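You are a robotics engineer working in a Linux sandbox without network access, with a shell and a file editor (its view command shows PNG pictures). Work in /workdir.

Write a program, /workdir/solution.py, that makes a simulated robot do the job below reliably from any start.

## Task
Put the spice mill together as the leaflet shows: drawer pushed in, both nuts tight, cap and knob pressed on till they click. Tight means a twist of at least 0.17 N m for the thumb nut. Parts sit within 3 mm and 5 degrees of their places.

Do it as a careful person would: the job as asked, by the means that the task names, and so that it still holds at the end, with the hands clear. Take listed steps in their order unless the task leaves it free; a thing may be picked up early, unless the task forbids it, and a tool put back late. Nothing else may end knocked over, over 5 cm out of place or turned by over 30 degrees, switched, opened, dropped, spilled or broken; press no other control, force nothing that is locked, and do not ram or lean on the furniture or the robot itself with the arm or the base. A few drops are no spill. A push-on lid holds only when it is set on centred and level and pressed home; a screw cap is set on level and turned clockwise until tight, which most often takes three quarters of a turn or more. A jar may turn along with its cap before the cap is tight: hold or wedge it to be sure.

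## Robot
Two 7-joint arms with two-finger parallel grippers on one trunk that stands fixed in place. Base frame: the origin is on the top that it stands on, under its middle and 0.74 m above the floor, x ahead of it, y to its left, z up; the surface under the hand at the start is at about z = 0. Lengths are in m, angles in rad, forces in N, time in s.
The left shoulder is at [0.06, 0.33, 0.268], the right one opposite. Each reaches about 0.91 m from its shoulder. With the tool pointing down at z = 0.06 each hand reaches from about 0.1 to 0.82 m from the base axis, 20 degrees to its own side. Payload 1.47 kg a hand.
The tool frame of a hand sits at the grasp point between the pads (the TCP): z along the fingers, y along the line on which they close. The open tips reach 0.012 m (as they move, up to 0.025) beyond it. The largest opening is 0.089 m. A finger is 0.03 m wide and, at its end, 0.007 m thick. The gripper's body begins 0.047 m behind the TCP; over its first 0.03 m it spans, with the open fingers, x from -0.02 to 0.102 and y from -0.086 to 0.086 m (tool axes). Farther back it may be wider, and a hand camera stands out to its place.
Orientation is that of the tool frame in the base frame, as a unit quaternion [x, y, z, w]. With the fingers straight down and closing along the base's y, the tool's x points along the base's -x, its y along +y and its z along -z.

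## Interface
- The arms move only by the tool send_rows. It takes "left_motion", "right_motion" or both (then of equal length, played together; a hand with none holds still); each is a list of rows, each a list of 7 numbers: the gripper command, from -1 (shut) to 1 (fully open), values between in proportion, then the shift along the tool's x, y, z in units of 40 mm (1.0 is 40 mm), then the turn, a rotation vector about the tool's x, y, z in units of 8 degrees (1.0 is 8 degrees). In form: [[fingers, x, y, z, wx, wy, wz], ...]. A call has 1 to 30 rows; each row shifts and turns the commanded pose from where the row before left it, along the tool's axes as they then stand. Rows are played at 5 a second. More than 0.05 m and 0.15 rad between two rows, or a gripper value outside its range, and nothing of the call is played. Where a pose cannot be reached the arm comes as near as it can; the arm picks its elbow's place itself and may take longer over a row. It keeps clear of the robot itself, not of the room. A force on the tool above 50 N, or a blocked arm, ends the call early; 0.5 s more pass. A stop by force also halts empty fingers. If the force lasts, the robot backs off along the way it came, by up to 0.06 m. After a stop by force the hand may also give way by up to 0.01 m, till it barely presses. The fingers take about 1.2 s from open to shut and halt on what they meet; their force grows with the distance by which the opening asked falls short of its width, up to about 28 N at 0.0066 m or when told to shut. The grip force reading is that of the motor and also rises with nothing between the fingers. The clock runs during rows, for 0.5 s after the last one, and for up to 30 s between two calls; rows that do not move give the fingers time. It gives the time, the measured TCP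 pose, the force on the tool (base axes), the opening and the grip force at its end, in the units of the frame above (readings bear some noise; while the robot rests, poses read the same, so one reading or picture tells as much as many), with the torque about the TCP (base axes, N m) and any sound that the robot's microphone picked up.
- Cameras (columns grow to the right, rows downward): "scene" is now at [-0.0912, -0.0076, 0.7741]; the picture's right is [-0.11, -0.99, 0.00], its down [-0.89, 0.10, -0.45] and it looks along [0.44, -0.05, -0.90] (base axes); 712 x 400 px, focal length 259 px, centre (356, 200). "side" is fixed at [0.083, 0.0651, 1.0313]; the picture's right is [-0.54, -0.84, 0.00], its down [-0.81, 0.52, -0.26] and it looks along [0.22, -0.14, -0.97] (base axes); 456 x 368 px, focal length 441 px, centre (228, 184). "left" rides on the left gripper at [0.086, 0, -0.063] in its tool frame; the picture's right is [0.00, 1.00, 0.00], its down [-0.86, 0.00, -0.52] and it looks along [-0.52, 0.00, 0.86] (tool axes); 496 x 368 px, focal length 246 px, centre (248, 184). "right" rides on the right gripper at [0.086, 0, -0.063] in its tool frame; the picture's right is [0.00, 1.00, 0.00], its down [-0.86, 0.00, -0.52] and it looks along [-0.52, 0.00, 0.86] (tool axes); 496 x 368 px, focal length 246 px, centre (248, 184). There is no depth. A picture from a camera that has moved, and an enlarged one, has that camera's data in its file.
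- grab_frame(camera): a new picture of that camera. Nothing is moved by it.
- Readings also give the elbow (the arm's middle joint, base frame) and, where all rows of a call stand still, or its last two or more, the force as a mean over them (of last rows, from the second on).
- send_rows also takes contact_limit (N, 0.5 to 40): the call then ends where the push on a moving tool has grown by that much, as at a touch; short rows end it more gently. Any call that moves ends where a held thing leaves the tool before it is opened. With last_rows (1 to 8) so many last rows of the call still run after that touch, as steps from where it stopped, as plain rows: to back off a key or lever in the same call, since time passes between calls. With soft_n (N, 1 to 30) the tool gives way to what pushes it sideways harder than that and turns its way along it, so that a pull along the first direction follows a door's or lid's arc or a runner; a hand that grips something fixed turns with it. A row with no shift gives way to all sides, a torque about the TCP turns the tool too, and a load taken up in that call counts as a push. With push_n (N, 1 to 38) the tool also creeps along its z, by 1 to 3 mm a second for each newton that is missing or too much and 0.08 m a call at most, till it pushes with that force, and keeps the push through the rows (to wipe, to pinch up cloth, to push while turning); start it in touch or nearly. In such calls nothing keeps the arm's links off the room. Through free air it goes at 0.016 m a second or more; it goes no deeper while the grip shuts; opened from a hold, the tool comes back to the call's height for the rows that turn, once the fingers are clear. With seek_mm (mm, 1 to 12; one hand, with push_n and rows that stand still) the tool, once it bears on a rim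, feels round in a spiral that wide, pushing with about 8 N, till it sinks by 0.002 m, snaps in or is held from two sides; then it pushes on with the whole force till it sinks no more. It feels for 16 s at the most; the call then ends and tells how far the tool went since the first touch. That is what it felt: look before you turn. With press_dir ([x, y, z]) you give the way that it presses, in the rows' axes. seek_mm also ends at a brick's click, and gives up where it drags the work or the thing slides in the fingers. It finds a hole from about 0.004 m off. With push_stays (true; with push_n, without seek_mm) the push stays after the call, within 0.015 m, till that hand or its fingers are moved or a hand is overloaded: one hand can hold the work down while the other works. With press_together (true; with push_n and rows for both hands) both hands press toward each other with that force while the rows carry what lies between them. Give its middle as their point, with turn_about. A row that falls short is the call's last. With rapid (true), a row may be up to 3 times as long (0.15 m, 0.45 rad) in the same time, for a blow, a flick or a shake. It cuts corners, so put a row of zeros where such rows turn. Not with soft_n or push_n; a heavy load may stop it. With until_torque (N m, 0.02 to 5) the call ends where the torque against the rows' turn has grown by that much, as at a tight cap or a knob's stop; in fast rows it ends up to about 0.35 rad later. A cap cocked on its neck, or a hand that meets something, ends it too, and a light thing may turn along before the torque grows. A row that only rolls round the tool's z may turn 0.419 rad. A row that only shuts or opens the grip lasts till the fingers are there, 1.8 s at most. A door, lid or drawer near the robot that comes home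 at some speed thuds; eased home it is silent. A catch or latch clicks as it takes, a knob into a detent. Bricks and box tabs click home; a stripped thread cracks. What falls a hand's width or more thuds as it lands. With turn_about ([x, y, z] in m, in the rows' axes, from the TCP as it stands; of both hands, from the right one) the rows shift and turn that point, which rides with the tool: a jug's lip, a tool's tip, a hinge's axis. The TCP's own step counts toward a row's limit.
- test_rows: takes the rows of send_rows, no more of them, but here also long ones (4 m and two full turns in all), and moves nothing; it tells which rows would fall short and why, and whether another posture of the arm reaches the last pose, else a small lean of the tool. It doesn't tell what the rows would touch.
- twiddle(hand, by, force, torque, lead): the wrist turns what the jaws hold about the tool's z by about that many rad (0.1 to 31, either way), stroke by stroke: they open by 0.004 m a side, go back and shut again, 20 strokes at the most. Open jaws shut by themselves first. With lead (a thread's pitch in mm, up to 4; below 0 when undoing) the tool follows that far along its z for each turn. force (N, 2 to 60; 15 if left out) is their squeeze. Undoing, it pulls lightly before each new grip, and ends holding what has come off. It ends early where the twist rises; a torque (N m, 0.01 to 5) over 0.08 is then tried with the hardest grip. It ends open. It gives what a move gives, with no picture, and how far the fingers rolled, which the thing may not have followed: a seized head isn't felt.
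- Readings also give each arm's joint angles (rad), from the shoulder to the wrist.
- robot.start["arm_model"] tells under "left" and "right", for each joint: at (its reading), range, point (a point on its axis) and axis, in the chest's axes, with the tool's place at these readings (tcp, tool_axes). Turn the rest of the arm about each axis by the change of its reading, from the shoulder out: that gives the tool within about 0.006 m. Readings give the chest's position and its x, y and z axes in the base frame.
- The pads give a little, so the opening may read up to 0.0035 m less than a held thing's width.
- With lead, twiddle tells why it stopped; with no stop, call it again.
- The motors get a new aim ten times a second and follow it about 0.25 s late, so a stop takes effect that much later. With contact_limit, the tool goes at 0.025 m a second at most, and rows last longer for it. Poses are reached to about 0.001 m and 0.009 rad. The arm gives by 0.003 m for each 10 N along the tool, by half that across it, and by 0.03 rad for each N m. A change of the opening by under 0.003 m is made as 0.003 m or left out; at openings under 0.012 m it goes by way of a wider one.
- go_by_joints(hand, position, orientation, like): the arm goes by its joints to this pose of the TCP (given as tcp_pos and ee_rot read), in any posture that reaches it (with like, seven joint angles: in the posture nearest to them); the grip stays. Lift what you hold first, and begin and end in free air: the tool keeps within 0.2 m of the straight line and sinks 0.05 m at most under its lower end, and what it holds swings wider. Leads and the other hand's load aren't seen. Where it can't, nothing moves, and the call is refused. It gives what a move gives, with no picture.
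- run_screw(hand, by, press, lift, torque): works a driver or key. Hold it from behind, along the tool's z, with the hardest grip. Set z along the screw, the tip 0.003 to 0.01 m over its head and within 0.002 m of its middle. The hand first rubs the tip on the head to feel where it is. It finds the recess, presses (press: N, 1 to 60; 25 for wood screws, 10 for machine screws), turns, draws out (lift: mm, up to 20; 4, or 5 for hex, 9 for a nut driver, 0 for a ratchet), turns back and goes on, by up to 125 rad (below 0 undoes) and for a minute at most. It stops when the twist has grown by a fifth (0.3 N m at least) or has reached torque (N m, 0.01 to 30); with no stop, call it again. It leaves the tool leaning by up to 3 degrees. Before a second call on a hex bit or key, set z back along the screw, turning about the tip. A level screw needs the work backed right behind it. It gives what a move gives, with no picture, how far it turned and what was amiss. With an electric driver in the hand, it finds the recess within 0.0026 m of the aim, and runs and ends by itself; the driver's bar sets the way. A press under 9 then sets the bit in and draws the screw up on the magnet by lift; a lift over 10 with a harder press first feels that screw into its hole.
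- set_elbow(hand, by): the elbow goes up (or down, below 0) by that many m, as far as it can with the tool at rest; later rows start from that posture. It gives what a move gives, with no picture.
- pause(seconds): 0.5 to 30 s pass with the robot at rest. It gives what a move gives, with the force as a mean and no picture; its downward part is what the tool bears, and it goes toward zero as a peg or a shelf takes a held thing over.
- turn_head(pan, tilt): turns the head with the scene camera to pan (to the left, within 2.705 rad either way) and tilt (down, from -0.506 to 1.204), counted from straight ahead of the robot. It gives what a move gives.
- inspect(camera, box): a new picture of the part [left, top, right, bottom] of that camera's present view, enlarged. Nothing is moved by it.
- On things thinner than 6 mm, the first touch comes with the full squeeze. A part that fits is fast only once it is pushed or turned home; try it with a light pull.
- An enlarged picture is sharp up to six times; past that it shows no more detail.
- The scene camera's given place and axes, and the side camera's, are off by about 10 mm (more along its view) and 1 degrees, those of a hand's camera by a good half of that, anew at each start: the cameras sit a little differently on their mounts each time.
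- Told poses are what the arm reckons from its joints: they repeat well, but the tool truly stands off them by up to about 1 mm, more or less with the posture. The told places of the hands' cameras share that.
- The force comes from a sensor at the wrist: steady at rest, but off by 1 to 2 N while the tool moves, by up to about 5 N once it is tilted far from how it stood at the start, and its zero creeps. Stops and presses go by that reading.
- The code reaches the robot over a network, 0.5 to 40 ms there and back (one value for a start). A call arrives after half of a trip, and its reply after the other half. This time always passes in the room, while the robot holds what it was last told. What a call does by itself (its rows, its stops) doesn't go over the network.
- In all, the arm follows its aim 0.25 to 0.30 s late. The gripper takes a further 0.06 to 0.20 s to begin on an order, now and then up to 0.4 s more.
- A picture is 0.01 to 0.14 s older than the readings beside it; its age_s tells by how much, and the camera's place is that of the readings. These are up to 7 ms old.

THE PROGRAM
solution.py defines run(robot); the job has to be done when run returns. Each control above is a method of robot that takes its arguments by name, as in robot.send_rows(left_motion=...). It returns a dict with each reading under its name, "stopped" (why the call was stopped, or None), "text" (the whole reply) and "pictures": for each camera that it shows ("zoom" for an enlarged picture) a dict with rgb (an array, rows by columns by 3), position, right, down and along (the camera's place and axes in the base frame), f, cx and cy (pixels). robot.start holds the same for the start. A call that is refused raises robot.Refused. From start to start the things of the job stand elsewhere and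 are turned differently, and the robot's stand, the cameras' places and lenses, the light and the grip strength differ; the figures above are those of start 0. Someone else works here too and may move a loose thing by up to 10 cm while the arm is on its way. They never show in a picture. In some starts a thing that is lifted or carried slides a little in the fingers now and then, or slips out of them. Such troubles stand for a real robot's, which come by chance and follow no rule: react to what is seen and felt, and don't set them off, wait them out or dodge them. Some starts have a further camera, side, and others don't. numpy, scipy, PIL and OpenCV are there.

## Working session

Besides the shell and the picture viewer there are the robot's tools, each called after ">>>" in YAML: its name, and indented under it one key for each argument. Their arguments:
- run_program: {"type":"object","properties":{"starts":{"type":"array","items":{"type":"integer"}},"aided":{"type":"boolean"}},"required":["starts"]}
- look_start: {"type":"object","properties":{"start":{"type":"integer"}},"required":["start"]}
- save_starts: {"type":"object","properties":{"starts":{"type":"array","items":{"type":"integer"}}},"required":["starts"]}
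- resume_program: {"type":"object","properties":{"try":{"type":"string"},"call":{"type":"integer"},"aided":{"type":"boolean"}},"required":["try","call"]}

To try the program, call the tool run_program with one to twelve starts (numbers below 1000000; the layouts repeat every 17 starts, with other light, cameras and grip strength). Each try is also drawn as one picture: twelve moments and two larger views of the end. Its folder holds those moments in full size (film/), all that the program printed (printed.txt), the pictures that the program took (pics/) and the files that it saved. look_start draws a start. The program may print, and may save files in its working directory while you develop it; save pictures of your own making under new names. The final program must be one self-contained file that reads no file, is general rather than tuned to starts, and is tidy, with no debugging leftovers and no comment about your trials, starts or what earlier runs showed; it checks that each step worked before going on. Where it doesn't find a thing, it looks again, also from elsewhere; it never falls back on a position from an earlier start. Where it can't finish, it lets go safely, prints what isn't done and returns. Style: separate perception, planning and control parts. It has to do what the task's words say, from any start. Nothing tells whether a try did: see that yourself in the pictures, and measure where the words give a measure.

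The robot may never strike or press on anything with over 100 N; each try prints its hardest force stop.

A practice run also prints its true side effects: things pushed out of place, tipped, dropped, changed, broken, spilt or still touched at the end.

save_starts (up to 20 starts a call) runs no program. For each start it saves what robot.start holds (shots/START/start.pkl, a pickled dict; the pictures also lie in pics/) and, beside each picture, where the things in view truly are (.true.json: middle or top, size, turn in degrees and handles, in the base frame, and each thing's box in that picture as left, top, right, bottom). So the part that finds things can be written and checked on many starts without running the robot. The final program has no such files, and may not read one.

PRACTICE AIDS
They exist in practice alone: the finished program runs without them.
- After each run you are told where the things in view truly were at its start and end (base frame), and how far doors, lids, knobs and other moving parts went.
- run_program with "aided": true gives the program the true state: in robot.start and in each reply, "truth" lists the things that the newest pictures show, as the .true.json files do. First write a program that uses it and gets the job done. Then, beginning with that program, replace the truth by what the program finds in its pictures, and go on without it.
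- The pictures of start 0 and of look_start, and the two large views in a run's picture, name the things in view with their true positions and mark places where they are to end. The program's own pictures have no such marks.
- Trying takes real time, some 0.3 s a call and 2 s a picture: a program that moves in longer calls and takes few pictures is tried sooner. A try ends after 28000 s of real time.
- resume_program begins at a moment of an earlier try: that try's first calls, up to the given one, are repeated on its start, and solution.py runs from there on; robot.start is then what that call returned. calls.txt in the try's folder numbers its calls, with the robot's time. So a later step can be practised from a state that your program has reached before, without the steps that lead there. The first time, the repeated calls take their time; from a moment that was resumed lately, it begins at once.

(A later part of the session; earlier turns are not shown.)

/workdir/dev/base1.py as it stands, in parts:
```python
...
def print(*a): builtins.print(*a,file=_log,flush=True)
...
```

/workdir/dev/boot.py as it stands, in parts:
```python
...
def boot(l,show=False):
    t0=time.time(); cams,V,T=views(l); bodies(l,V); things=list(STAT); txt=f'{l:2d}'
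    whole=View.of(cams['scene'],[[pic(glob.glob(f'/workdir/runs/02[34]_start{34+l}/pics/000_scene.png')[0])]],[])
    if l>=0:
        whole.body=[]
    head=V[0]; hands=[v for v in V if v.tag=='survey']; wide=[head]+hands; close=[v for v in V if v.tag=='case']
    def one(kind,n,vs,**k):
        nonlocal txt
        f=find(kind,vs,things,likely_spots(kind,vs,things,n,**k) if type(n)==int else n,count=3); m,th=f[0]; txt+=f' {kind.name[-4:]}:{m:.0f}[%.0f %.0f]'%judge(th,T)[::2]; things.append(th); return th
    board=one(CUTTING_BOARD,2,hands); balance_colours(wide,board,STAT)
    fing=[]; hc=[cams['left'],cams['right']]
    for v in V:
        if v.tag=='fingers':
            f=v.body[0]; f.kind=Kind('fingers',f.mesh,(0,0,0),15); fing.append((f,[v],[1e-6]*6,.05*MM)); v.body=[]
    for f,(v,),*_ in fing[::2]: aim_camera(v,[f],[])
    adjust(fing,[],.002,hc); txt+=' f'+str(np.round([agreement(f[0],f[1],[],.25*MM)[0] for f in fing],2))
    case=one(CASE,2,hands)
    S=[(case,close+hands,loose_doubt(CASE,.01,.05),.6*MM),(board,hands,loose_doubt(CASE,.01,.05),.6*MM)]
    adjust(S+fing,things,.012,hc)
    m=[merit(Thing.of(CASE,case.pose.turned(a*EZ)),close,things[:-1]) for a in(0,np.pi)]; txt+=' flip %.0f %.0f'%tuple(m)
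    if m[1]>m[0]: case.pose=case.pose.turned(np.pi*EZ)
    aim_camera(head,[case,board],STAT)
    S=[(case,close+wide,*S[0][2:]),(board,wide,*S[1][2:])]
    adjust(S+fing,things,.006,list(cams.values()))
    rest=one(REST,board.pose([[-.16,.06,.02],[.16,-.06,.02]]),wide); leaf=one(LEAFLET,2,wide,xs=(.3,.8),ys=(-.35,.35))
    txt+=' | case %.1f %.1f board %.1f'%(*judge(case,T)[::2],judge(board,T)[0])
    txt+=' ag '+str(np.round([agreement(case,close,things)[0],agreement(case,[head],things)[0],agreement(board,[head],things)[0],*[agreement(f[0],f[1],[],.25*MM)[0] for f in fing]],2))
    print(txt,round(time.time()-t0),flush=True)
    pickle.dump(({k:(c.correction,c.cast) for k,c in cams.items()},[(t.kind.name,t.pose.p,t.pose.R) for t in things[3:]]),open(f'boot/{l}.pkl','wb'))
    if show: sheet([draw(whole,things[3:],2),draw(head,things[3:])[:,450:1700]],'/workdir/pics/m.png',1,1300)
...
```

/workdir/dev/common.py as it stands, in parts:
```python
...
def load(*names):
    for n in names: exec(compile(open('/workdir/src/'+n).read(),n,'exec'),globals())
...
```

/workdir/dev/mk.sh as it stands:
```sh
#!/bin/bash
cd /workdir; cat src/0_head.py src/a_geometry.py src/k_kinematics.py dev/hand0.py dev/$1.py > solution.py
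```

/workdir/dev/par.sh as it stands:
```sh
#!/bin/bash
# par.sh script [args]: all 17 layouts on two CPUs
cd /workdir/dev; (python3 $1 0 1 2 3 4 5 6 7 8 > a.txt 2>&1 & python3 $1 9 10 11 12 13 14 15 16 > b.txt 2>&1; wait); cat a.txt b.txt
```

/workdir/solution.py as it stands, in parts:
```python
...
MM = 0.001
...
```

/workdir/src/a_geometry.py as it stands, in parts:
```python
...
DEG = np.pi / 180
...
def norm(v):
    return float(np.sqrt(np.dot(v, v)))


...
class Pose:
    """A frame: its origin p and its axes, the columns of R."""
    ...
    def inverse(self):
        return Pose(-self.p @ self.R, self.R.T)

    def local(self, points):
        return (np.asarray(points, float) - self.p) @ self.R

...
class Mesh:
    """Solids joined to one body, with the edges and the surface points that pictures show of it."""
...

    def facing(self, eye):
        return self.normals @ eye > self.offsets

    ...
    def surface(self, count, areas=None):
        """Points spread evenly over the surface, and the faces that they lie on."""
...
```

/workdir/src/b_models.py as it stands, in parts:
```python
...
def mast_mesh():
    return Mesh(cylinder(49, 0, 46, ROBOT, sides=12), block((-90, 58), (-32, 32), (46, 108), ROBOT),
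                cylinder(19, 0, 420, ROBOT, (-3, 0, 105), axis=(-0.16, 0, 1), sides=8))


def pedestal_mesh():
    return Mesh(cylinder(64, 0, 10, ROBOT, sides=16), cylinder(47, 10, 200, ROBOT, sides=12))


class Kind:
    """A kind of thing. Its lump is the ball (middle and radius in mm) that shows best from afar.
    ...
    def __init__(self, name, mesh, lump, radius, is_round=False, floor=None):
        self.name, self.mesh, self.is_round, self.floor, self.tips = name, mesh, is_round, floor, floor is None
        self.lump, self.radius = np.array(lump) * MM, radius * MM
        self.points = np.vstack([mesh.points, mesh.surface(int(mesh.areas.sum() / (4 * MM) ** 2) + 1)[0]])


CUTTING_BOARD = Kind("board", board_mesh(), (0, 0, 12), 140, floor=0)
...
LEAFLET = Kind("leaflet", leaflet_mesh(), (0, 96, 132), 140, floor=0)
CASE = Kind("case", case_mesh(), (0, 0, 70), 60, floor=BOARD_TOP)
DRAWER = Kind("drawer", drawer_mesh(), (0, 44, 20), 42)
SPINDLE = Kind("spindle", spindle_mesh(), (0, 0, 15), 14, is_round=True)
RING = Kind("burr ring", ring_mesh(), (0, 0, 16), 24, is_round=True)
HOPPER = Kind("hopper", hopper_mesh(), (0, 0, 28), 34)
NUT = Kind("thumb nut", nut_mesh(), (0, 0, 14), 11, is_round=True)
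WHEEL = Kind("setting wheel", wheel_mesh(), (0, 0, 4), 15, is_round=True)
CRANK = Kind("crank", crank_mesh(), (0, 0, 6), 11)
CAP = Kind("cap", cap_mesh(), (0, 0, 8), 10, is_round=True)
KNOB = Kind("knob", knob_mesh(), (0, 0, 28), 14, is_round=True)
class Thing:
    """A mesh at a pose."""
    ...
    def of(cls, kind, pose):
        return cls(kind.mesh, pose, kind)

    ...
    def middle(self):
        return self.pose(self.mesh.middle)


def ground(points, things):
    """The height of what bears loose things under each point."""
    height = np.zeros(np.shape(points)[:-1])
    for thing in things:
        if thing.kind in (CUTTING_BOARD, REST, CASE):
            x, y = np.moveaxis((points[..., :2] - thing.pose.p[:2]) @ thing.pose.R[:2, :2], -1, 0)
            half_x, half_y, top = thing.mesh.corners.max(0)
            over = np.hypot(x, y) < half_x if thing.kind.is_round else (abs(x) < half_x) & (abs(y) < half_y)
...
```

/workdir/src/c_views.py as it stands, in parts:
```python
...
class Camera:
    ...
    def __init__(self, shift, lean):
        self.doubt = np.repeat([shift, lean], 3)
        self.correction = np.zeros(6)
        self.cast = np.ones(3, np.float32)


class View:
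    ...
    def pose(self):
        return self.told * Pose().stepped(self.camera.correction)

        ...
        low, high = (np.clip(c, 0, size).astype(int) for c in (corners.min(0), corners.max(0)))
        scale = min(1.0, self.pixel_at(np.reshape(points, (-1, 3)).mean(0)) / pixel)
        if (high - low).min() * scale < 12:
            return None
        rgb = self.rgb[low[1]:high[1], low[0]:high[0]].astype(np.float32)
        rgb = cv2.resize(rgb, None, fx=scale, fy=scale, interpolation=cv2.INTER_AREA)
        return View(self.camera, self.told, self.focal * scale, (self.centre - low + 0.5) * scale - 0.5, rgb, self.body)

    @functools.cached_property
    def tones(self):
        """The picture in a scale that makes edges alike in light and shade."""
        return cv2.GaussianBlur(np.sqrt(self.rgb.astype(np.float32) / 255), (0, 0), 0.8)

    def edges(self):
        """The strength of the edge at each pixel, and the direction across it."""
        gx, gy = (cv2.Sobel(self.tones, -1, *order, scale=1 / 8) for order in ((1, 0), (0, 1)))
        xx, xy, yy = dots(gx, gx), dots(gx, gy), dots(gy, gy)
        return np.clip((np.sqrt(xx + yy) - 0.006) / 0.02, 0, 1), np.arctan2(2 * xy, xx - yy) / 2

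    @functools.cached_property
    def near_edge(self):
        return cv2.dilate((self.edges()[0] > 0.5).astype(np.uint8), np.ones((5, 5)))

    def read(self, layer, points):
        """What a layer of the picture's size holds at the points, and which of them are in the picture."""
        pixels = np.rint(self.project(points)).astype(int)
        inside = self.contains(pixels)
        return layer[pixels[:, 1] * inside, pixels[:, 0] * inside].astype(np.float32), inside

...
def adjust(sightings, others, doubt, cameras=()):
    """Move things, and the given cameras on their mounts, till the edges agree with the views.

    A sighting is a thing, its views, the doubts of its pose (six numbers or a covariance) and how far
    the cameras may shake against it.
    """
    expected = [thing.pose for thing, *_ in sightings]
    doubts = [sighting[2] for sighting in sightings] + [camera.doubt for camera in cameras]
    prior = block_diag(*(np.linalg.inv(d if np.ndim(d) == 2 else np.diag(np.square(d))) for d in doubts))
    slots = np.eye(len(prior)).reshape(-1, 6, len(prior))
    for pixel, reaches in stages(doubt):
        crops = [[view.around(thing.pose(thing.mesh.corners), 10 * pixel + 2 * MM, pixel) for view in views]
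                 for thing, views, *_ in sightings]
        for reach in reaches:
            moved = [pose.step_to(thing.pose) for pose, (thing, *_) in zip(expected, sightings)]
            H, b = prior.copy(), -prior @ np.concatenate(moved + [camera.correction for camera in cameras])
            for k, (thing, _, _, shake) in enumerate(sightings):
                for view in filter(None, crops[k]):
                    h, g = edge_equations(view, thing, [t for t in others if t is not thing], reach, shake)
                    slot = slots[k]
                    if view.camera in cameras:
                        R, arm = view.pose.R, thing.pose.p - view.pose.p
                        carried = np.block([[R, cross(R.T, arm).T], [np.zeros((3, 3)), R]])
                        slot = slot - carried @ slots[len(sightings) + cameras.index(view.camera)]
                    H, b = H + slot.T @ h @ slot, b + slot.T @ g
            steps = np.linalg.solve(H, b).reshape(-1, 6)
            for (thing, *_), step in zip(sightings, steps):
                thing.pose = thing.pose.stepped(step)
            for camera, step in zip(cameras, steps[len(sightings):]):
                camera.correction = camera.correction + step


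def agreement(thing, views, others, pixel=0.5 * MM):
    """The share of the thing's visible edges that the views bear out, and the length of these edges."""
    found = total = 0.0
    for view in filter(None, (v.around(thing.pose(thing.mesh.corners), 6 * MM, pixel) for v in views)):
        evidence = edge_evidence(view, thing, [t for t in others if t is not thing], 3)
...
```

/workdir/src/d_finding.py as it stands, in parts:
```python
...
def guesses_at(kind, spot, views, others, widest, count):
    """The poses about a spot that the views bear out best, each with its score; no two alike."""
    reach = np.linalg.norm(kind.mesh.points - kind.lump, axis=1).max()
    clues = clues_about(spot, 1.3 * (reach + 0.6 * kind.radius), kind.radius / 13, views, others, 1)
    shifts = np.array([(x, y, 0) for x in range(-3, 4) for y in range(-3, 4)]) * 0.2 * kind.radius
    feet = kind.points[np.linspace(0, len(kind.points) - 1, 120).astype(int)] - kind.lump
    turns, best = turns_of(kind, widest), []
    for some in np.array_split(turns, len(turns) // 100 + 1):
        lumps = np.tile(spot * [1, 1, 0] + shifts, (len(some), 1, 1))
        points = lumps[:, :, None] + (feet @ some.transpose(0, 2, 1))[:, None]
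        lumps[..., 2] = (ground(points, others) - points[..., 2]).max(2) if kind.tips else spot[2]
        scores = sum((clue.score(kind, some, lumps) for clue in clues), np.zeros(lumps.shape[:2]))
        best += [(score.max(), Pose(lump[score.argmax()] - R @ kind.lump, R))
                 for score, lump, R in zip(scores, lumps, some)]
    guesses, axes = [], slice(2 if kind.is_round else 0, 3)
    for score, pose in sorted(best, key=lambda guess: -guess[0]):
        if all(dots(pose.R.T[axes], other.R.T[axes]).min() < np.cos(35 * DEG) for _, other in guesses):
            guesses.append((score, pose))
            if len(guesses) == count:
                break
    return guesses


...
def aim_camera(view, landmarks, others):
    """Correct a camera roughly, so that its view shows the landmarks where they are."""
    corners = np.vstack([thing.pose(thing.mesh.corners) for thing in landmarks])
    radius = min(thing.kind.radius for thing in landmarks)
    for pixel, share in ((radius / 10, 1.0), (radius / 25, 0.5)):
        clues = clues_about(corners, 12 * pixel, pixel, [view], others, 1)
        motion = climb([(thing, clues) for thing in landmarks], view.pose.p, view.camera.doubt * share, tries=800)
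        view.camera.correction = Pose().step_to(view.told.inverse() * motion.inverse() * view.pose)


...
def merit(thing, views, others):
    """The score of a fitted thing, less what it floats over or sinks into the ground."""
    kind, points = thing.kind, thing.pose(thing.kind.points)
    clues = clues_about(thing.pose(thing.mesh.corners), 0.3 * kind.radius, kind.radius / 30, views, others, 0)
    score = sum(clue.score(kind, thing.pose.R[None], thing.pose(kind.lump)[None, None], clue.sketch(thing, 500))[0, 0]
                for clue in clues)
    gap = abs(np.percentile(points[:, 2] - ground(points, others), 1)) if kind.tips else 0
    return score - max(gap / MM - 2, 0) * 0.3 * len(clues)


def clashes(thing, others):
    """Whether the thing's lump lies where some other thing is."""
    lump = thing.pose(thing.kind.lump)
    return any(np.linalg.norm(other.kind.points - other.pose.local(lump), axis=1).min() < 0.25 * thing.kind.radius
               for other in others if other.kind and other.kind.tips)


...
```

View /workdir/pics/m.png

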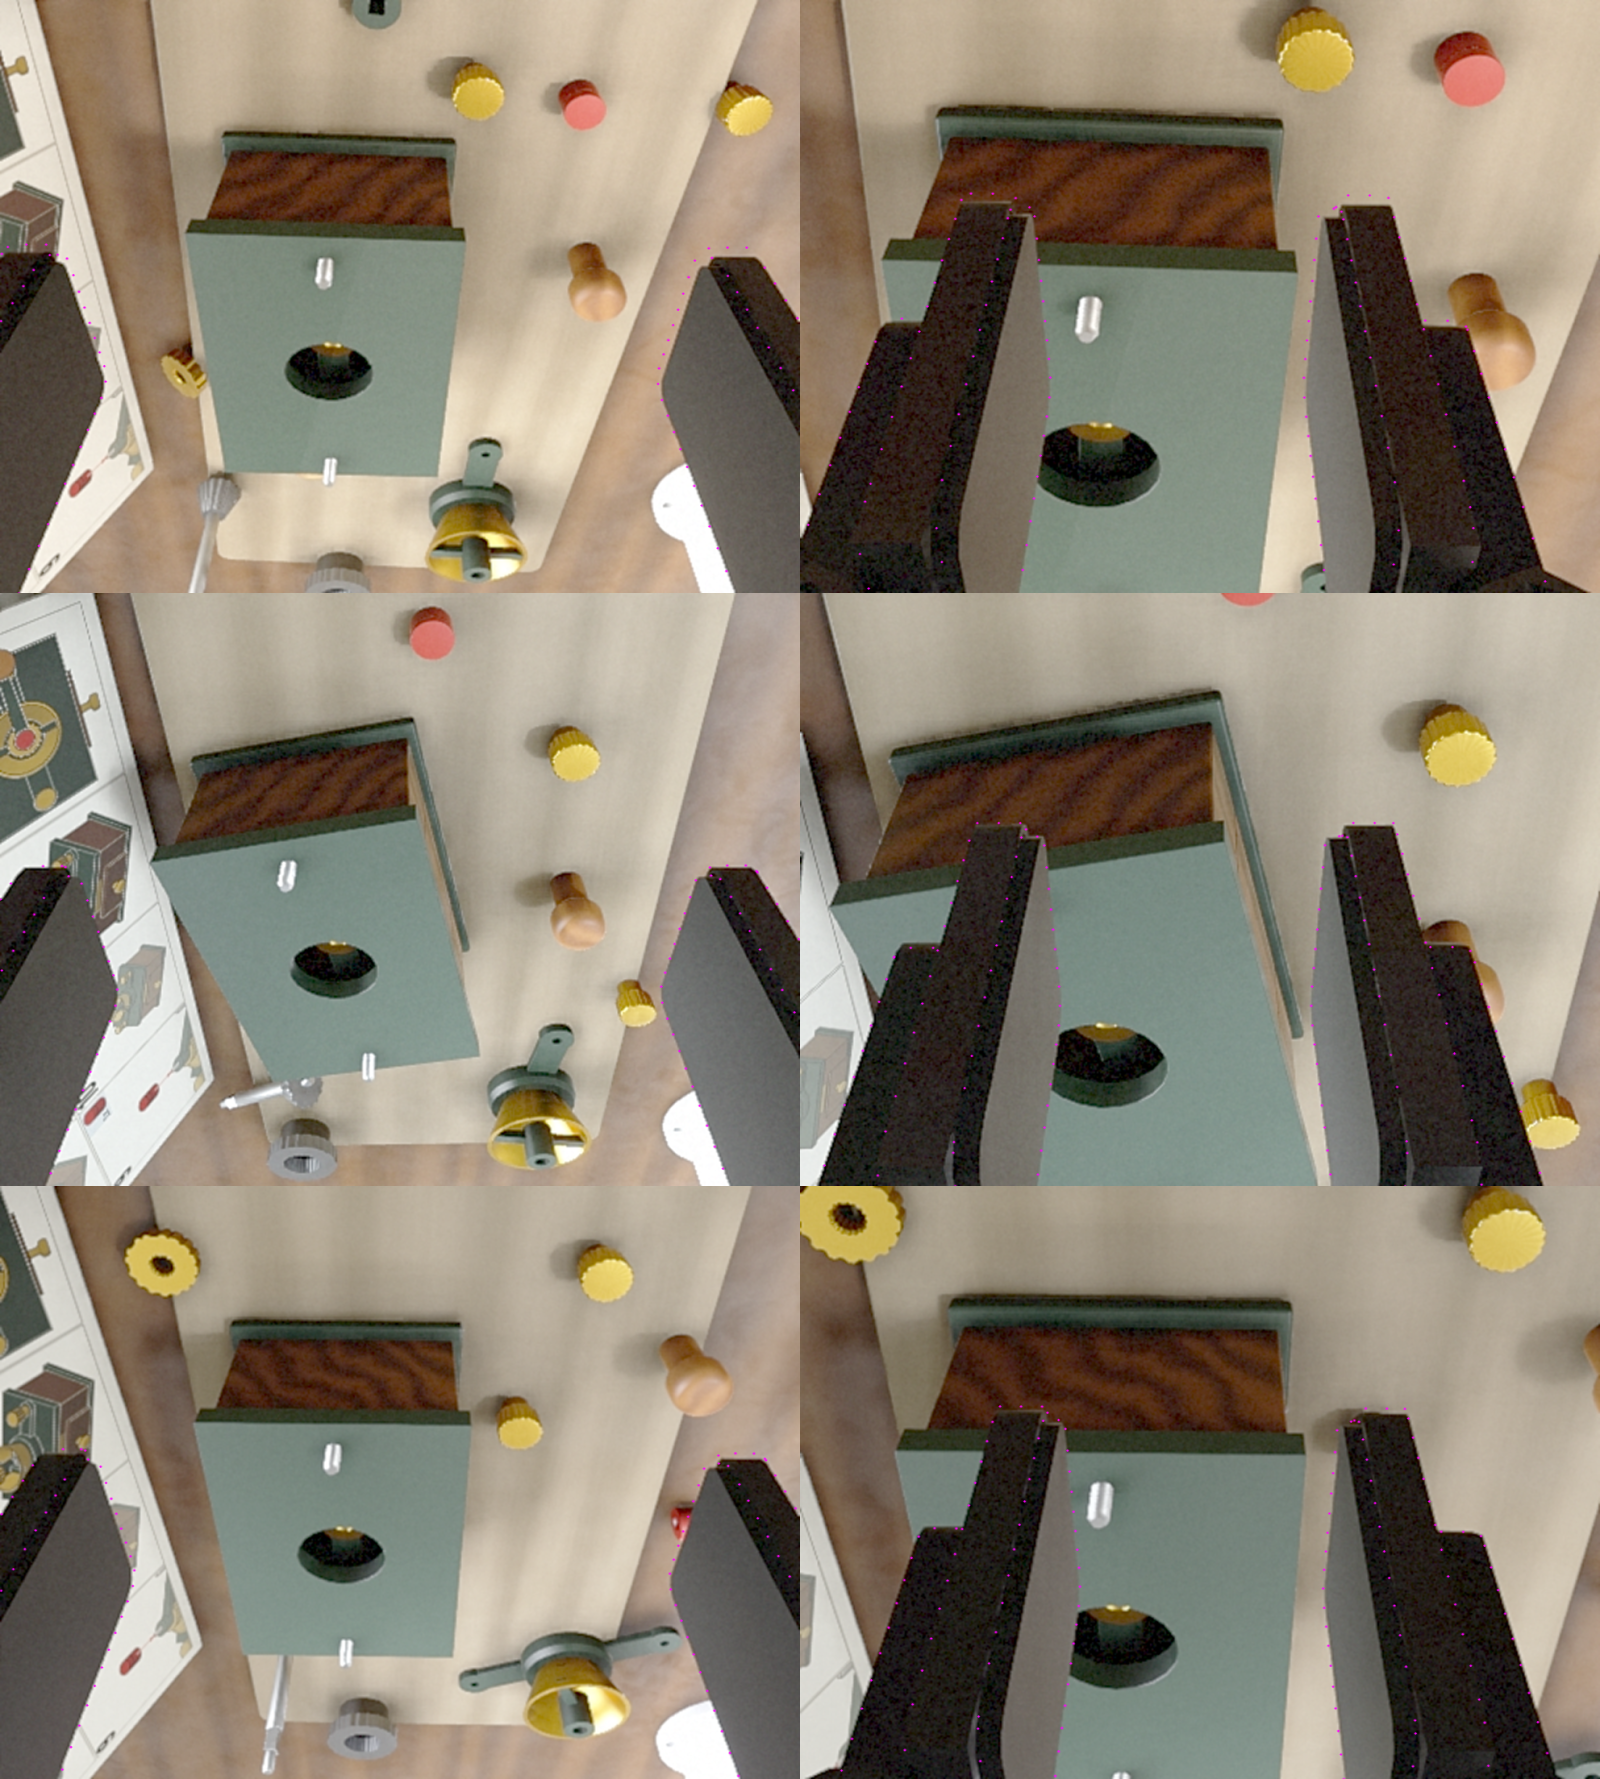

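```bash
cd /workdir; python3 - <<'E'
p='src/c_views.py'; s=open(p).read()
s=s.replace('''        self.correction = np.zeros(6)
''','''        self.correction, self.expected, self.covariance = np.zeros(6), np.zeros(6), np.diag(self.doubt ** 2)
''')
s=s.replace("[camera.doubt for camera in cameras]","[camera.covariance for camera in cameras]")
s=s.replace('''            H, b = prior.copy(), -prior @ np.concatenate(moved + [camera.correction for camera in cameras])
''','''            H, b = prior.copy(), -prior @ np.concatenate(moved + [c.correction - c.expected for c in cameras])
''')
s=s.replace('''                camera.correction = camera.correction + step

''','''                camera.correction = camera.correction + step
    covariances = slots @ np.linalg.inv(H) @ slots.transpose(0, 2, 1)
    for camera, covariance in zip(cameras, covariances[len(sightings):]):
        camera.expected, camera.covariance = camera.correction, covariance
    return covariances[0]

''')
s=s.replace('''    the cameras may shake against it.
''','''    the cameras may shake against it. Returns the covariance of the first thing's pose.
''')
open(p,'w').write(s)
p='dev/boot.py'; s=open(p).read()
s=s.replace("in fing[::2]: aim_camera","in fing[1::2]: aim_camera")
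s=s.replace("adjust(S+fing,things,.012,hc)","adjust(S,things,.006,hc)")
s=s.replace('''    S=[(case,close+wide,*S[0][2:]),(board,wide,*S[1][2:])]
    adjust(S+fing,things,.006,list(cams.values()))
''','''    adjust([(t,[head],[3e-4]*3+[1e-3]*3,.3*MM) for t in(case,board)],things,.006,[cams['scene']])
''')
open(p,'w').write(s)
E
dev/par.sh boot.py
```

```text
 0 oard:18[6 1] f[0.84 0.9  0.86 0.8 ] case:54[1 0] flip 255 247 rest:18[0 0] flet:11[1 0] | case 0.7 0.1 board 4.3 ag [0.68 0.88 0.87 0.82 0.9  0.84 0.8 ] 10
 1 oard:17[8 0] f[0.86 0.92 0.85 0.87] case:55[1 0] flip 253 245 rest:18[0 0] flet:11[1 0] | case 0.7 0.1 board 4.3 ag [0.66 0.9  0.87 0.79 0.89 0.82 0.86] 8
 2 oard:21[7 0] f[0.91 0.9  0.63 0.84] case:49[2 180] flip 243 246 rest:13[0 0] flet:11[3 0] | case 1.2 0.1 board 4.3 ag [0.68 0.87 0.92 0.89 0.89 0.64 0.83] 8
 3 oard:21[10 1] f[0.8  0.91 0.81 0.86] case:56[1 0] flip 249 243 rest:9[0 0] flet:12[5 0] | case 0.6 0.1 board 12.2 ag [0.71 0.88 0.56 0.76 0.9  0.78 0.84] 9
 4 oard:17[7 0] f[0.81 0.8  0.2  0.27] case:47[1 0] flip 220 212 rest:14[0 0] flet:12[3 0] | case 0.7 0.3 board 4.3 ag [0.59 0.9  0.91 0.81 0.79 0.2  0.27] 9
 5 oard:17[13 0] f[0.77 0.89 0.59 0.79] case:45[5 0] flip 220 213 rest:13[0 0] flet:9[2 0] | case 1.5 0.2 board 7.4 ag [0.61 0.87 0.61 0.79 0.89 0.58 0.79] 9
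 6 oard:21[9 1] f[0.64 0.78 0.28 0.33] case:47[3 0] flip 233 225 rest:13[0 0] flet:10[7 180] | case 1.7 0.4 board 4.9 ag [0.53 0.82 0.85 0.65 0.8  0.25 0.34] 11
 7 oard:16[8 0] f[0.86 0.93 0.9  0.85] case:49[1 0] flip 245 241 rest:18[0 0] flet:9[1 180] | case 0.8 0.1 board 5.0 ag [0.69 0.81 0.71 0.86 0.92 0.88 0.84] 10
 8 oard:19[11 0] f[0.79 0.87 0.2  0.39] case:40[4 180] flip 188 192 rest:11[0 0] flet:9[2 0] | case 1.3 0.1 board 11.5 ag [0.57 0.86 0.62 0.8  0.87 0.2  0.41] 10
 9 oard:17[6 1] f[0.6  0.75 0.9  0.88] case:44[2 0] flip 249 240 rest:21[0 0] flet:9[9 2] | case 1.1 0.2 board 4.3 ag [0.71 0.83 0.85 0.6  0.75 0.93 0.85] 10
10 oard:17[8 0] f[0.28 0.32 0.83 0.87] case:46[3 0] flip 238 227 rest:8[0 0] flet:11[6 0] | case 1.4 0.1 board 7.1 ag [0.43 0.89 0.52 0.29 0.31 0.81 0.85] 9
11 oard:11[8 0] f[0.3  0.35 0.85 0.77] case:55[1 0] flip 222 219 rest:11[0 0] flet:9[5 180] | case 0.8 0.3 board 4.2 ag [0.61 0.94 0.91 0.3  0.34 0.84 0.76] 8
12 oard:19[6 3] f[0.81 0.9  0.72 0.87] case:48[3 0] flip 252 246 rest:17[0 0] flet:13[1 0] | case 1.4 0.2 board 4.8 ag [0.77 0.92 0.42 0.81 0.89 0.66 0.87] 9
13 oard:15[5 1] f[0.48 0.55 0.38 0.38] case:35[1 179] flip 198 207 rest:8[0 0] flet:11[6 180] | case 1.1 0.3 board 4.9 ag [0.4  0.67 0.67 0.48 0.56 0.4  0.4 ] 10
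14 oard:22[8 1] f[0.73 0.88 0.82 0.86] case:51[3 1] flip 247 242 rest:10[0 0] flet:10[1 1] | case 1.2 0.3 board 4.5 ag [0.62 0.88 0.93 0.71 0.87 0.79 0.83] 9
15 oard:20[8 0] f[0.88 0.89 0.6  0.67] case:52[3 0] flip 240 235 rest:15[0 0] flet:14[8 0] | case 0.8 0.2 board 5.7 ag [0.59 0.78 0.74 0.87 0.89 0.58 0.68] 10
16 oard:15[8 1] f[0.81 0.88 0.44 0.79] case:57[3 1] flip 255 248 rest:18[0 0] flet:12[1 0] | case 0.8 0.4 board 4.9 ag [0.7  0.73 0.71 0.81 0.87 0.49 0.8 ] 9
```

```bash
cd /workdir/dev; for f in e1 e3 e4 e6 e8 e9; do echo "#### $f"; cat $f.py; done | cut -c1-330
```

```text
#### e1
def run(robot):
    L,R=Hand(robot,'left'),Hand(robot,'right')
    L.go(Pose([0.33,0.36,0.31],pointing_down(0)))
    nut=level([.287,-.059,.012]); G=grasp([0,0,.010],.023,180*DEG)
    pick(R,nut,G,.023,'nut',high=0.2)
    T=level([.33,-.2,.012],-1.5)*G; R.go(T.raised(0.1)); R.move(T.raised(.006)); R.ref=T; R.move(T.raised(-.003),'nut down',contact_limit=2); R.grip(.04,'open'); R.move(T.raised(0.2))
    R.go(Pose([0.33,-0.45,0.31],pointing_down(0))); R=L
    dr=level([.2365,-.306,.012],62.7*DEG); G=grasp([0,.018,.014],.08,-90*DEG)
    pick(R,dr,G,.08,'drawer',high=0.2)
    seat=CASE*Pose([0,-.0548,.0095]); pre=seat*Pose([0,-.11,0])*G
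    R.go(pre.raised(0.12)); R.move(pre.raised(0.003)); R.shot(seat([0,0,.02]),0.07)
    R.ref=pre; R.move(seat*Pose([0,-.088,.001])*G,'mouth',contact_limit=4)
    R.move(seat*Pose([0,-.088,-.005])*G,'floor',contact_limit=2)
    R.move(seat*Pose([0,-.088,.008])*G,'roof',contact_limit=2)
    R.move(seat*Pose([0,-.088,.001])*G,'mid')
    R.move(seat*Pose([0.005,-.088,.001])*G,'side+',contact_limit=2)
    R.move(seat*Pose([-0.005,-.088,.001])*G,'side-',contact_limit=2)
    R.move(seat*Pose([0,-.088,.001])*G,'mid')
    R.move(seat*Pose([0,-.045,.001])*G,'in',contact_limit=4)
    truth(robot,'case','drawer')
    R.grip(WIDEST,'open'); R.move(R.aim.raised(0.1)); truth(robot,'case','drawer')
    R.grip(0); P=grasp([0,-.0303-.016,.012],0,-90*DEG); R.move((seat*Pose([0,-.06,0])*P).raised(.08)); R.move(seat*Pose([0,-.055,0])*P); R.ref=seat*P
    R.move(seat*Pose([0,-.015,0])*P,'push',contact_limit=6)
    R.move(seat*Pose([0,.004,0])*P,'home',contact_limit=3,step=0.003); R.weigh('rest')
    R.move(seat*Pose([0,-.02,0])*P); R.move(R.aim.raised(.2)); truth(robot,'case','drawer')
#### e3
def probe(H,T,axes=(0,1),by=.003):
    for a in axes:
        for s in(1,-1):
            H.move(T.shifted(np.eye(3)[a]*s*by),'  probe %d %d'%(a,s),contact_limit=1.5); H.move(T)
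def put(H,seat,G,above,tag,limit=4,high=0.33):
    T=seat*G; H.go(Pose([*T.p[:2],high],T.R)); H.go(T.raised(above+.02)); H.ref=T; H.move(T.raised(above),'above '+tag); return T
def run(robot):
    L,R=Hand(robot,'left'),Hand(robot,'right')
    L.go(Pose([0.33,0.1,0.31],pointing_down(0)))
    sp=level([.42625,.1221,.012],6.7*DEG); G=grasp([0,0,.088],.007,-90*DEG)
    pick(L,sp,G,.007,'spindle',high=0.3)
    T=put(L,CASE*level([0,0,.051],90*DEG),G,.015,'spindle'); L.shot(T.p-[0,0,.1],.04)
    L.move(T.raised(.003),'part',contact_limit=3); probe(L,T.raised(.003))
    L.move(T.raised(-.003),'down',contact_limit=3); truth(robot,'case','spindle'); L.grip(.03,'open'); L.move(T.raised(.08)); truth(robot,'case','spindle')
    ring=level([.381,.27693,.012]); G=grasp([0,0,.0205],.056,-90*DEG,-30*DEG,dx=.008)
    pick(L,ring,G,.056,'ring',high=0.26)
    T=put(L,CASE*level([0,0,.062],90*DEG),G,.105,'ring',high=.26); L.shot(T.p-[0,0,.0],.06)
    L.move(T.raised(.022),'over',contact_limit=3); L.move(T.raised(.008),'part',contact_limit=3); probe(L,T.raised(.008))
    L.move(T.raised(-.003),'down',contact_limit=3); truth(robot,'case','spindle','ring'); L.grip(.075,'open'); L.move(T.raised(.14)); truth(robot,'case','spindle','ring')
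    hop=level([.22498,.19402,.012],-156.06*DEG); G=grasp([0,0,.040],.0226,180*DEG)
    pick(L,hop,G,.0226,'hopper',high=0.26,extra=.012)
    T=put(L,CASE*level([0,0,.078],180*DEG),G,.09,'hopper',high=.26); L.shot(T.p-[0,0,.0],.08)
    L.move(T.raised(.03),'shaft',contact_limit=3); L.move(T.raised(.018),'shaft',contact_limit=3);probe(L,T.raised(.018)); L.move(T.raised(.005),'studs',contact_limit=3)
    L.move(T.raised(-.003),'down',contact_limit=3); truth(robot,'case','spindle','ring','hopper'); L.grip(.036,'open'); L.move(T.raised(.14)); truth(robot,'case','spindle','ring','hopper')
    L.go(Pose([0.33,0.36,0.31],pointing_down(0)))
#### e4
def probe(H,T,axes=(0,1),by=.003):
    for a in axes:
        for s in(1,-1):
            H.move(T.shifted(np.eye(3)[a]*s*by),'  probe %d %d'%(a,s),contact_limit=1.5); H.move(T)
def put(H,seat,G,above,tag,limit=4,high=0.33):
    T=seat*G; H.go(Pose([*T.p[:2],high],T.R)); H.go(T.raised(above+.02)); H.ref=T; H.move(T.raised(above),'above '+tag); return T
def run(robot):
    L,R=Hand(robot,'left'),Hand(robot,'right')
    nut=level([.2558,-.15563,.012],-90*DEG); G=grasp([0,0,.0105],.023,0)
    pick(R,nut,G,.023,'nut',high=0.25)
    T=put(R,CASE*level([.074,0,.0833]),G,.014,'nut',high=.25); R.shot(T.p-[0,0,.03],.04)
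    R.move(T.raised(-.003),'down',contact_limit=3); truth(robot,'case','nut')
    for k in range(4):
        R.read(robot.twiddle(hand='right',by=6.3,force=15,torque=0.22,lead=1.5)); R.rep('twiddle'); log(R.q)
        if k==0: log(R.r['text'][-500:])
        truth(robot,'case','nut')
    R.aim=R.pose; R.g=2*R.op/WIDEST-1; R.move(R.aim.raised(.1))
    nut=level([.3302,-.1993,.012],0); G=grasp([0,0,.0105],.023,0)
    pick(R,nut,G,.023,'nut',high=0.25)
    T=put(R,CASE*level([-.074,0,.0833],-120*DEG),G,.014,'nut',high=.25)
    R.move(T.raised(-.003),'down',contact_limit=3); log(R.q)
    for k in range(3):
        R.send([[-1,0,0,0,0,0,2.5]]*3,push_n=4,until_torque=0.25); R.rep('roll'); log(R.q)
    truth(robot,'case','nut')
#### e6
def probe(H,T,axes=(0,1),by=.003):
    for a in axes:
        for s in(1,-1):
            H.move(T.shifted(np.eye(3)[a]*s*by),'  probe %d %d'%(a,s),contact_limit=1.5); H.move(T)
def put(H,seat,G,above,tag,limit=4,high=0.33):
    T=seat*G; H.go(Pose([*T.p[:2],high],T.R)); H.go(T.raised(above+.02)); H.ref=T; H.move(T.raised(above),'above '+tag); return T
def run(robot):
    L,R=Hand(robot,'left'),Hand(robot,'right')
    R.grip(.032); R.move(R.aim.raised(.010)); R.grip(0); R.ref=R.pose; R.rep('start')
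    def seq(tag,deg,n,rows=1):
        out=[]
        for k in range(n):
            R.send([[-1,0,0,0,0,0,deg/8/rows]]*rows); out.append('%.0f:%.2f'%(-R.ref.step_to(R.pose)[5]/DEG,-R.M[2])+(R.r['text'].split('\n')[-1] if 'sound' in R.r['text'] or 'hear' in R.r['text'] else ''))
        log(tag,' '.join(out))
    seq('undo',-8,8); seq('do',8,5); seq('do',4,16)
    truth(robot,'case','nut')
    R.grip(.032); R.aim=R.pose; R.move(R.aim.raised(.1))
    wheel=level([.468,-.154,.012],-90*DEG); G=grasp([0,0,.001],.033,-90*DEG)
    truth(robot,'wheel','crank')
    pick(R,wheel,G,.033,'wheel',high=0.25)
    T=put(R,CASE*level([0,0,.1295],0*DEG),G,.035,'wheel',high=.25); R.shot(T.p-[0,0,.0],.04)
    R.move(T.raised(.004),'shaft',contact_limit=3); R.move(T.raised(-.003),'down',contact_limit=3); R.grip(.046); R.move(T.raised(.1)); truth(robot,'spindle','wheel')
    crank=level([.44793,-.3272,.012],159.45*DEG); G=grasp([0,0,.002],.022,0*DEG)
    pick(R,crank,G,.022,'crank',high=0.25)
    T=put(R,CASE*level([0,0,.1375],0*DEG),G,.028,'crank',high=.25); R.shot(T.p-[0,0,.0],.04)
    R.move(T.raised(.004),'shaft',contact_limit=3); R.move(T.raised(-.003),'down',contact_limit=3); R.grip(.036); R.move(T.raised(.1)); truth(robot,'spindle','crank')
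#### e8
def probe(H,T,axes=(0,1),by=.003):
    for a in axes:
        for s in(1,-1):
            H.move(T.shifted(np.eye(3)[a]*s*by),'  probe %d %d'%(a,s),contact_limit=1.5); H.move(T)
def put(H,seat,G,above,tag,limit=4,high=0.33):
    T=seat*G; H.go(Pose([*T.p[:2],high],T.R)); H.go(T.raised(above+.02)); H.ref=T; H.move(T.raised(above),'above '+tag); return T
def run(robot):
    L,R=Hand(robot,'left'),Hand(robot,'right')
    R.go(Pose([0.33,-0.4,0.3],pointing_down(0)))
    ax=heading(184*DEG); cap=Pose(np.array([.165,.0415,.010])-ax*.008,np.array([EZ,np.cross(ax,EZ),ax]).T)
    T=grasp(cap([0,0,.0175])-[0,0,.0085],.02,184*DEG); G=cap.inverse()*T
    pick(L,cap,G,.02,'cap',high=0.22)
    for az in range(-60,-180,-15):
        Rm=pointing_down(az*DEG,65*DEG); P=Pose([.40,.22,.012+.01*np.sin(25*DEG)],Rm@G.R.T); T=P*G; q=L.chain.solve(T); log(az,q,P.tilt/DEG)
        if q is not None and az<=-90: break
    L.go(T.raised(.2)); L.go(T.raised(.07)); L.ref=T; L.move(T.raised(.015)); L.move(T.raised(-.003),'down',contact_limit=2); L.grip(.04,'open'); L.move(T.shifted(-T.R[:,2]*.04+.02*EZ)); L.move(L.aim.raised(.15))
    L.go(Pose([.3,.36,.3],pointing_down(0)))
    r=robot.grab_frame(camera='left'); log([t for t in r['truth'] if 'cap' in t['name']])
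    c=[t for t in r['truth'] if 'cap' in t['name']][0]['centre']
    cap=level([c[0],c[1],.012]); G=grasp([0,0,.004],.02,0)
    pick(L,cap,G,.02,'cap',high=0.25)
    T=put(L,CASE*level([0,0,.1495],90*DEG),G,.016,'cap',high=.27); L.shot(T.p-[0,0,.0],.04)
    L.move(T.raised(-.003),'down',contact_limit=3)
    for f in (6,12,18,24):
        L.send([[-1,0,0,0,0,0,0]]*8,push_n=f); L.rep('push %d'%f); L.aim=L.pose
    L.grip(.036,'open'); L.move(T.raised(.1)); truth(robot,'cap','crank'); L.go(Pose([.3,.36,.3],pointing_down(0)))
    knob=level([.204,-.10047,.012]); G=grasp([0,0,.018],.03,0)
    truth(robot,'knob')
    pick(R,knob,G,.03,'knob',high=0.25)
    T=put(R,CASE*level([.082,0,.1433],0*DEG),G,.026,'knob',high=.27); R.shot(T.p-[0,0,.02],.04)
    R.move(T.raised(-.003),'down',contact_limit=3)
    for f in (6,12,18,24):
        R.send([[-1,0,0,0,0,0,0]]*8,push_n=f); R.rep('push %d'%f); R.aim=R.pose
    truth(robot,'cap','crank','knob','case')
    R.grip(.05,'open'); R.move(T.raised(.1)); truth(robot,'cap','crank','knob','case')
#### e9
def solve2(ch,pose):
    best=None
    wrist = pose.p - 0.2 * pose.R[:, 2]; swing = azimuth(wrist - ch.points[0]) * ch.axes[0, 2]
    for q5,q6 in ((0,1.2),(1.4,1.4),(-1.4,1.4),(0,-.6)):
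        for q7 in (-2,0,2):
            q=ch.follow(pose,np.array([swing,0,0,2.2,q5,q6,q7]),swivel=0.0)
            if q is not None:
                c=abs(q[4])+abs(q[2])+.2*abs(q[6])
                if best is None or c<best[0]: best=(c,q)
    return None if best is None else best[1]
def run(robot):
    L,R=Hand(robot,'left'),Hand(robot,'right')
    R.chain.solve=lambda p: solve2(R.chain,p)
    log([k for k in robot.start if 'left' not in k and 'right' not in k])
    R.grip(.046,'open'); R.move(R.aim.raised(.1)); truth(robot,'cap','crank','knob')
    R.grip(.066)
    for s in (1,-1):
        A=np.array([[0,s,0],[0,0,-s],[-1,0,0]]).T*1.0; T=CASE*Pose([.082+.010,0,.1604],A); log(np.linalg.det(A),R.chain.solve(T),T.R[:,0])
        if T.R[0,0]<0: break
    pre=T.shifted(-T.R[:,2]*.06); R.go(Pose([.36,-.25,.3],pointing_down(0))); R.go(pre.raised(.12)); R.go(pre); R.ref=T; R.rep('pre')
    R.move(T,'in',contact_limit=3)
    for w in (.054,.046,.043,.040,0): R.grip(w,'grip %s'%w)
    log([k for k in R.r if 'left' not in k and 'right' not in k])
    truth(robot,'cap','crank','knob')
    R.grip(.066,'open'); R.move(pre); R.move(pre.raised(.15)); truth(robot,'cap','crank','knob','case')
```

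```bash
cd /workdir/runs; cut -c1-190 015_start0/log.txt | head -30; head -12 023_start40/calls.txt | cut -c1-200; python3 - <<'E'
import pickle
s=pickle.load(open('/workdir/shots/0/start.pkl','rb')); print([k for k in s]); print(s['chest axes'])
E
```

```text
r twiddle e [-0.2 -0.4  3.8] [ 0.   0.7 99.3] F [-0.5 -0.3 -0.4] M [ 0.05 -0.07  0.01] op 35.5 0.1 t 303.2  fingers rolled: 17.104|strokes: 6
[ 0.8   0.19  0.07  2.08 -0.02  0.88  2.81] None
   TRUE {'name': 'spice mill case', 'centre': [0.38, -0.03, 0.058], 'yaw': -90.0, 'tilt': 0, 'foot_top_z': [0.012, 0.103]}
   TRUE {'name': 'thumb nut', 'centre': [0.38, 0.044, 0.11], 'yaw': -156.0, 'tilt': 0, 'foot_top_z': [0.099, 0.121]}
   TRUE {'name': 'thumb nut', 'centre': [0.225, -0.223, 0.023], 'yaw': -144.0, 'tilt': 0, 'foot_top_z': [0.012, 0.034]}
r twiddle e [ 0.  -0.7  1.5] [  1.    0.6 109.2] F [-0.4 -0.1 -0.4] M [ 0.02 -0.05  0.01] op 35.5 0.0 t 364.0  fingers rolled: 15.533|strokes: 6
[ 0.73  0.2   0.13  2.09 -0.02  0.87  2.63] None
   TRUE {'name': 'spice mill case', 'centre': [0.38, -0.03, 0.058], 'yaw': -90.0, 'tilt': 0, 'foot_top_z': [0.012, 0.103]}
   TRUE {'name': 'thumb nut', 'centre': [0.38, 0.044, 0.107], 'yaw': 35.0, 'tilt': 0, 'foot_top_z': [0.096, 0.118]}
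   TRUE {'name': 'thumb nut', 'centre': [0.225, -0.223, 0.023], 'yaw': -144.0, 'tilt': 0, 'foot_top_z': [0.012, 0.034]}
r twiddle e [0.6 0.2 1.3] [  -1.    -0.2 -150. ] F [-0.5  0.  -0.1] M [ 0.   -0.07  0.01] op 35.5 0.1 t 388.5 the twist at the wrist rose to the torque asked for fingers rolled: 1.885|stroke
[ 0.57  0.21  0.3   2.08 -0.07  0.87  0.92] the twist at the wrist rose to the torque asked for
   TRUE {'name': 'spice mill case', 'centre': [0.38, -0.03, 0.058], 'yaw': -90.0, 'tilt': 0, 'foot_top_z': [0.012, 0.103]}
   TRUE {'name': 'thumb nut', 'centre': [0.38, 0.044, 0.107], 'yaw': -87.0, 'tilt': 0, 'foot_top_z': [0.096, 0.118]}
   TRUE {'name': 'thumb nut', 'centre': [0.225, -0.223, 0.023], 'yaw': -144.0, 'tilt': 0, 'foot_top_z': [0.012, 0.034]}
r empty e [-155.3 -267.2   -3.3] [ -0.1   0.  119.8] F [-0.3  0.1 -0.1] M [-0.02 -0.04  0.01] op 39.5 0.1 t 396.0  
r at nut e [-0.4  0.4 -0. ] [-0.1 -0.1 -0.2] F [-0.5 -0.1  0. ] M [ 0.02 -0.08  0.02] op 39.5 0.0 t 398.9  
r shut e [-0.5  0.4 -0. ] [-0.1 -0.1 -0.2] F [-0.5 -0.4 -0.1] M [ 0.05 -0.05  0.  ] op 24.0 27.8 t 401.6  
r lifted e [-0.5 -0.3 79.6] [-0.1 -0.1 -0.2] F [-0.4  0.  -0.5] M [ 0.   -0.06  0.01] op 24.0 27.6 t 404.2  
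r above nut e [-0.1  0.  14.4] [-0.2  0.  -0.3] F [-0.3 -0.4 -0.7] M [ 0.05 -0.05  0.  ] op 24.0 27.9 t 411.9  
r down e [ 0.1 -0.6  6.6] [-0.2  0.1 -0.3] F [-0.6 -0.2  0.4] M [-0.02 -0.02  0.  ] op 24.0 28.0 t 413.2 stopped in row 1 (right hand): the force on the tool changed 
[ 0.61 -0.13  0.01  2.46 -0.    0.81 -0.95]
r roll e [0.4 0.4 5.8] [ -0.1  -0.3 127. ] F [-0.5  2.7  1.7] M [ 0.02 -0.01  0.02] op 24.0 27.8 t 416.3  
[ 0.3  -0.13  0.32  2.47  0.06  0.8   3.07]
r roll e [0.1 0.7 4.3] [ -0.2   0.  127. ] F [-0.7 -0.9  2.6] M [0.03 0.   0.04] op 23.5 28.2 t 426.0  
[ 0.23 -0.13  0.38  2.47  0.07  0.8   3.06]
r roll e [0.2 0.4 2.5] [  0.2   0.2 126.8] F [-1.3 -0.9  2.6] M [ 0.04 -0.03  0.03] op 24.0 28.6 t 435.6  
[ 0.19 -0.13  0.42  2.46  0.07  0.8   3.06]
r roll e [-0.2  0.2  0.7] [  0.1   0.1 126.8] F [-1.3 -1.   3.1] M [ 0.02 -0.05  0.04] op 23.5 28.5 t 445.3  
[ 0.16 -0.13  0.45  2.47  0.08  0.79  3.05]
1 3.1 s go_by_joints
2 6.0 s go_by_joints
3 7.1 s turn_head
4 7.1 s inspect
5 7.2 s inspect
6 7.2 s inspect
7 7.2 s inspect
8 7.2 s inspect
9 7.2 s inspect
10 9.1 s go_by_joints
11 9.2 s inspect
12 9.2 s inspect
['stopped', 'text', 'time', 'left_tcp_pos', 'left_ee_rot', 'left_force', 'left_moment', 'left_opening', 'left_grip_force', 'left_joint angles', 'left_elbow', 'right_tcp_pos', 'right_ee_rot', 'right_force', 'right_moment', 'right_opening', 'right_grip_force', 'right_joint angles', 'right_elbow', 'chest position', 'chest axes', 'head pan, tilt', 'pictures', 'arm_model']
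[[1.0, 0.0, 0.0], [0.0, 1.0, 0.0], [0.0, 0.0, 1.0]]
```

```bash
cd /workdir; cat dev/e10.py | cut -c1-300
python3 - <<'E'
p='src/a_geometry.py'; s=open(p).read()
s=s.replace('''    def facing(self, eye):''','''    @functools.cached_property
    def cloud(self):
        """Points on the creases and the surface, close enough together to stand for the body."""
        spacing = max(4 * MM, self.radius / 20)
        creases = [np.linspace(a, b, int(norm(b - a) / spacing) + 2) for a, b in self.points[self.edges[self.creases]]]
        points = np.vstack([self.points, *creases, self.surface(int(self.areas.sum() / spacing ** 2) + 1)[0]])
        return points[np.sort(np.unique(np.rint(points / spacing * 3), axis=0, return_index=True)[1])]

    def facing(self, eye):''')
open(p,'w').write(s)
p='src/b_models.py'; s=open(p).read()
s=s.replace('''        self.points = np.vstack([mesh.points, mesh.surface(int(mesh.areas.sum() / (4 * MM) ** 2) + 1)[0]])
''','')
s=s.replace('''        return self.pose(self.mesh.middle)
''','''        return self.pose(self.mesh.middle)

    @property
    def corners(self):
        return self.pose(self.mesh.corners)

    @property
    def cloud(self):
        return self.pose(self.mesh.cloud)
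''')
s+='''

class Seat:
    """The place of a part in the case's frame, and the way by which it comes in from free air; in mm."""

    def __init__(self, kind, place, way, yaws=(0.0,)):
        self.kind, self.place, self.way = kind, np.array(place) * MM, np.array(way) * MM
        self.yaws = np.arange(24) * 15 * DEG if kind.is_round else yaws


# In the leaflet's order.
SEATS = [Seat(DRAWER, (0, -54.7, 9.5), (0, -108, 0)),
         Seat(SPINDLE, (0, 0, 51), (0, 0, 35)),
         Seat(RING, (0, 0, 62), (0, 0, 106)),
         Seat(HOPPER, (0, 0, 78), (0, 0, 90), (0.0, np.pi)),
         Seat(NUT, (-74, 0, 83.7), (0, 0, 16)),
         Seat(NUT, (74, 0, 83.7), (0, 0, 16)),
         Seat(WHEEL, (0, 0, 129.5), (0, 0, 38)),
         Seat(CRANK, (0, 0, 137.5), (0, 0, 30)),
         Seat(CAP, (0, 0, 149.5), (0, 0, 18)),
         Seat(KNOB, (82, 0, 143.3), (0, 0, 28))]
CRANK_PIN = np.array([82, 0, 5.8]) * MM


class Scene:
    """Where everything is believed to be."""

    def __init__(self):
        self.fixed = [Thing(mast_mesh(), Pose())] + [Thing(pedestal_mesh(), Pose((0.06, y, 0))) for y in (0.33, -0.33)]
        self.mill, self.loose = [], []

    @property
    def case(self):
        return self.mill[0]

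    @property
    def things(self):
        return self.fixed + self.mill + self.loose

    def without(self, *things):
        return [thing for thing in self.things if thing not in things]

    def first(self, kind):
        return next(thing for thing in self.things if thing.kind is kind)

    def whole_mill(self):
        """The case with the parts on it, as one thing."""
        solids = [(self.case.pose.local(t.pose(t.mesh.points)), t.mesh.faces, t.mesh.materials) for t in self.mill]
        kind = Kind("mill", Mesh(*solids), CASE.lump / MM, CASE.radius / MM, floor=CASE.floor)
        return Thing.of(kind, self.case.pose)

    def move_mill(self, pose):
        motion = pose * self.case.pose.inverse()
        for thing in self.mill:
            thing.pose = motion * thing.pose
'''
open(p,'w').write(s)
for p in('src/c_views.py','src/d_finding.py'):
    s=open(p).read()
    s=s.replace("thing.pose(thing.mesh.corners)","thing.corners").replace("thing.pose(thing.kind.points)","thing.cloud").replace("other.kind.points","other.mesh.cloud").replace("kind.points","kind.mesh.cloud")
    open(p,'w').write(s)
E
cd dev; python3 - <<'E'
from vis import *
for k in (CUTTING_BOARD,LEAFLET,CASE,DRAWER,SPINDLE,RING,HOPPER,NUT,CRANK,CAP,KNOB): t=time.time(); print(k.name,len(k.mesh.cloud),len(k.mesh.faces),round(time.time()-t,3),end='; ')
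E
```

```text
def run(robot):
    L,R=Hand(robot,'left'),Hand(robot,'right')
    inner=abs(robot.start['pictures']['scene']['f']-pickle.load(open('/workdir/shots/10/start.pkl','rb'))['pictures']['scene']['f'])>.01
    L.go(Pose([0.33,0.45,0.35],pointing_down(0))); C=level([.365,.063,.012],88*DEG); log('inner',inner)
    if inner: G=grasp([0,0,.068],.014,0); w=0.004
    else: G=grasp([0,.037,.067],.044,0); w=.052
    T=C*G; R.go(T.raised(.15)); R.grip(w); R.go(T.raised(.04)); R.ref=T; R.weigh('empty'); R.move(T,'in',contact_limit=3)
    R.grip(WIDEST if inner else 0,'grip'); truth(robot,'case')
    for z in(.002,.005,.012): R.move(T.raised(z),'lift',still=2)
    truth(robot,'case')
    for a in(-45,-90,-135,-178):
        R.ref=(C.turned(a*DEG*EZ)*G).raised(.012); R.move(R.ref,'turn',astep=.08)
    truth(robot,'case')
    R.move(R.ref.raised(-.016),'down',contact_limit=12); R.grip(w,'open'); R.move(R.aim.raised(.15)); truth(robot,'case')
board 1384 60 0.002; leaflet 2308 8 0.002; case 6911 804 0.011; drawer 3400 308 0.005; spindle 547 420 0.003; burr ring 810 448 0.003; hopper 2423 1264 0.009; thumb nut 293 336 0.002; crank 628 460 0.003; cap 209 256 0.002; knob 488 512 0.003; 
```

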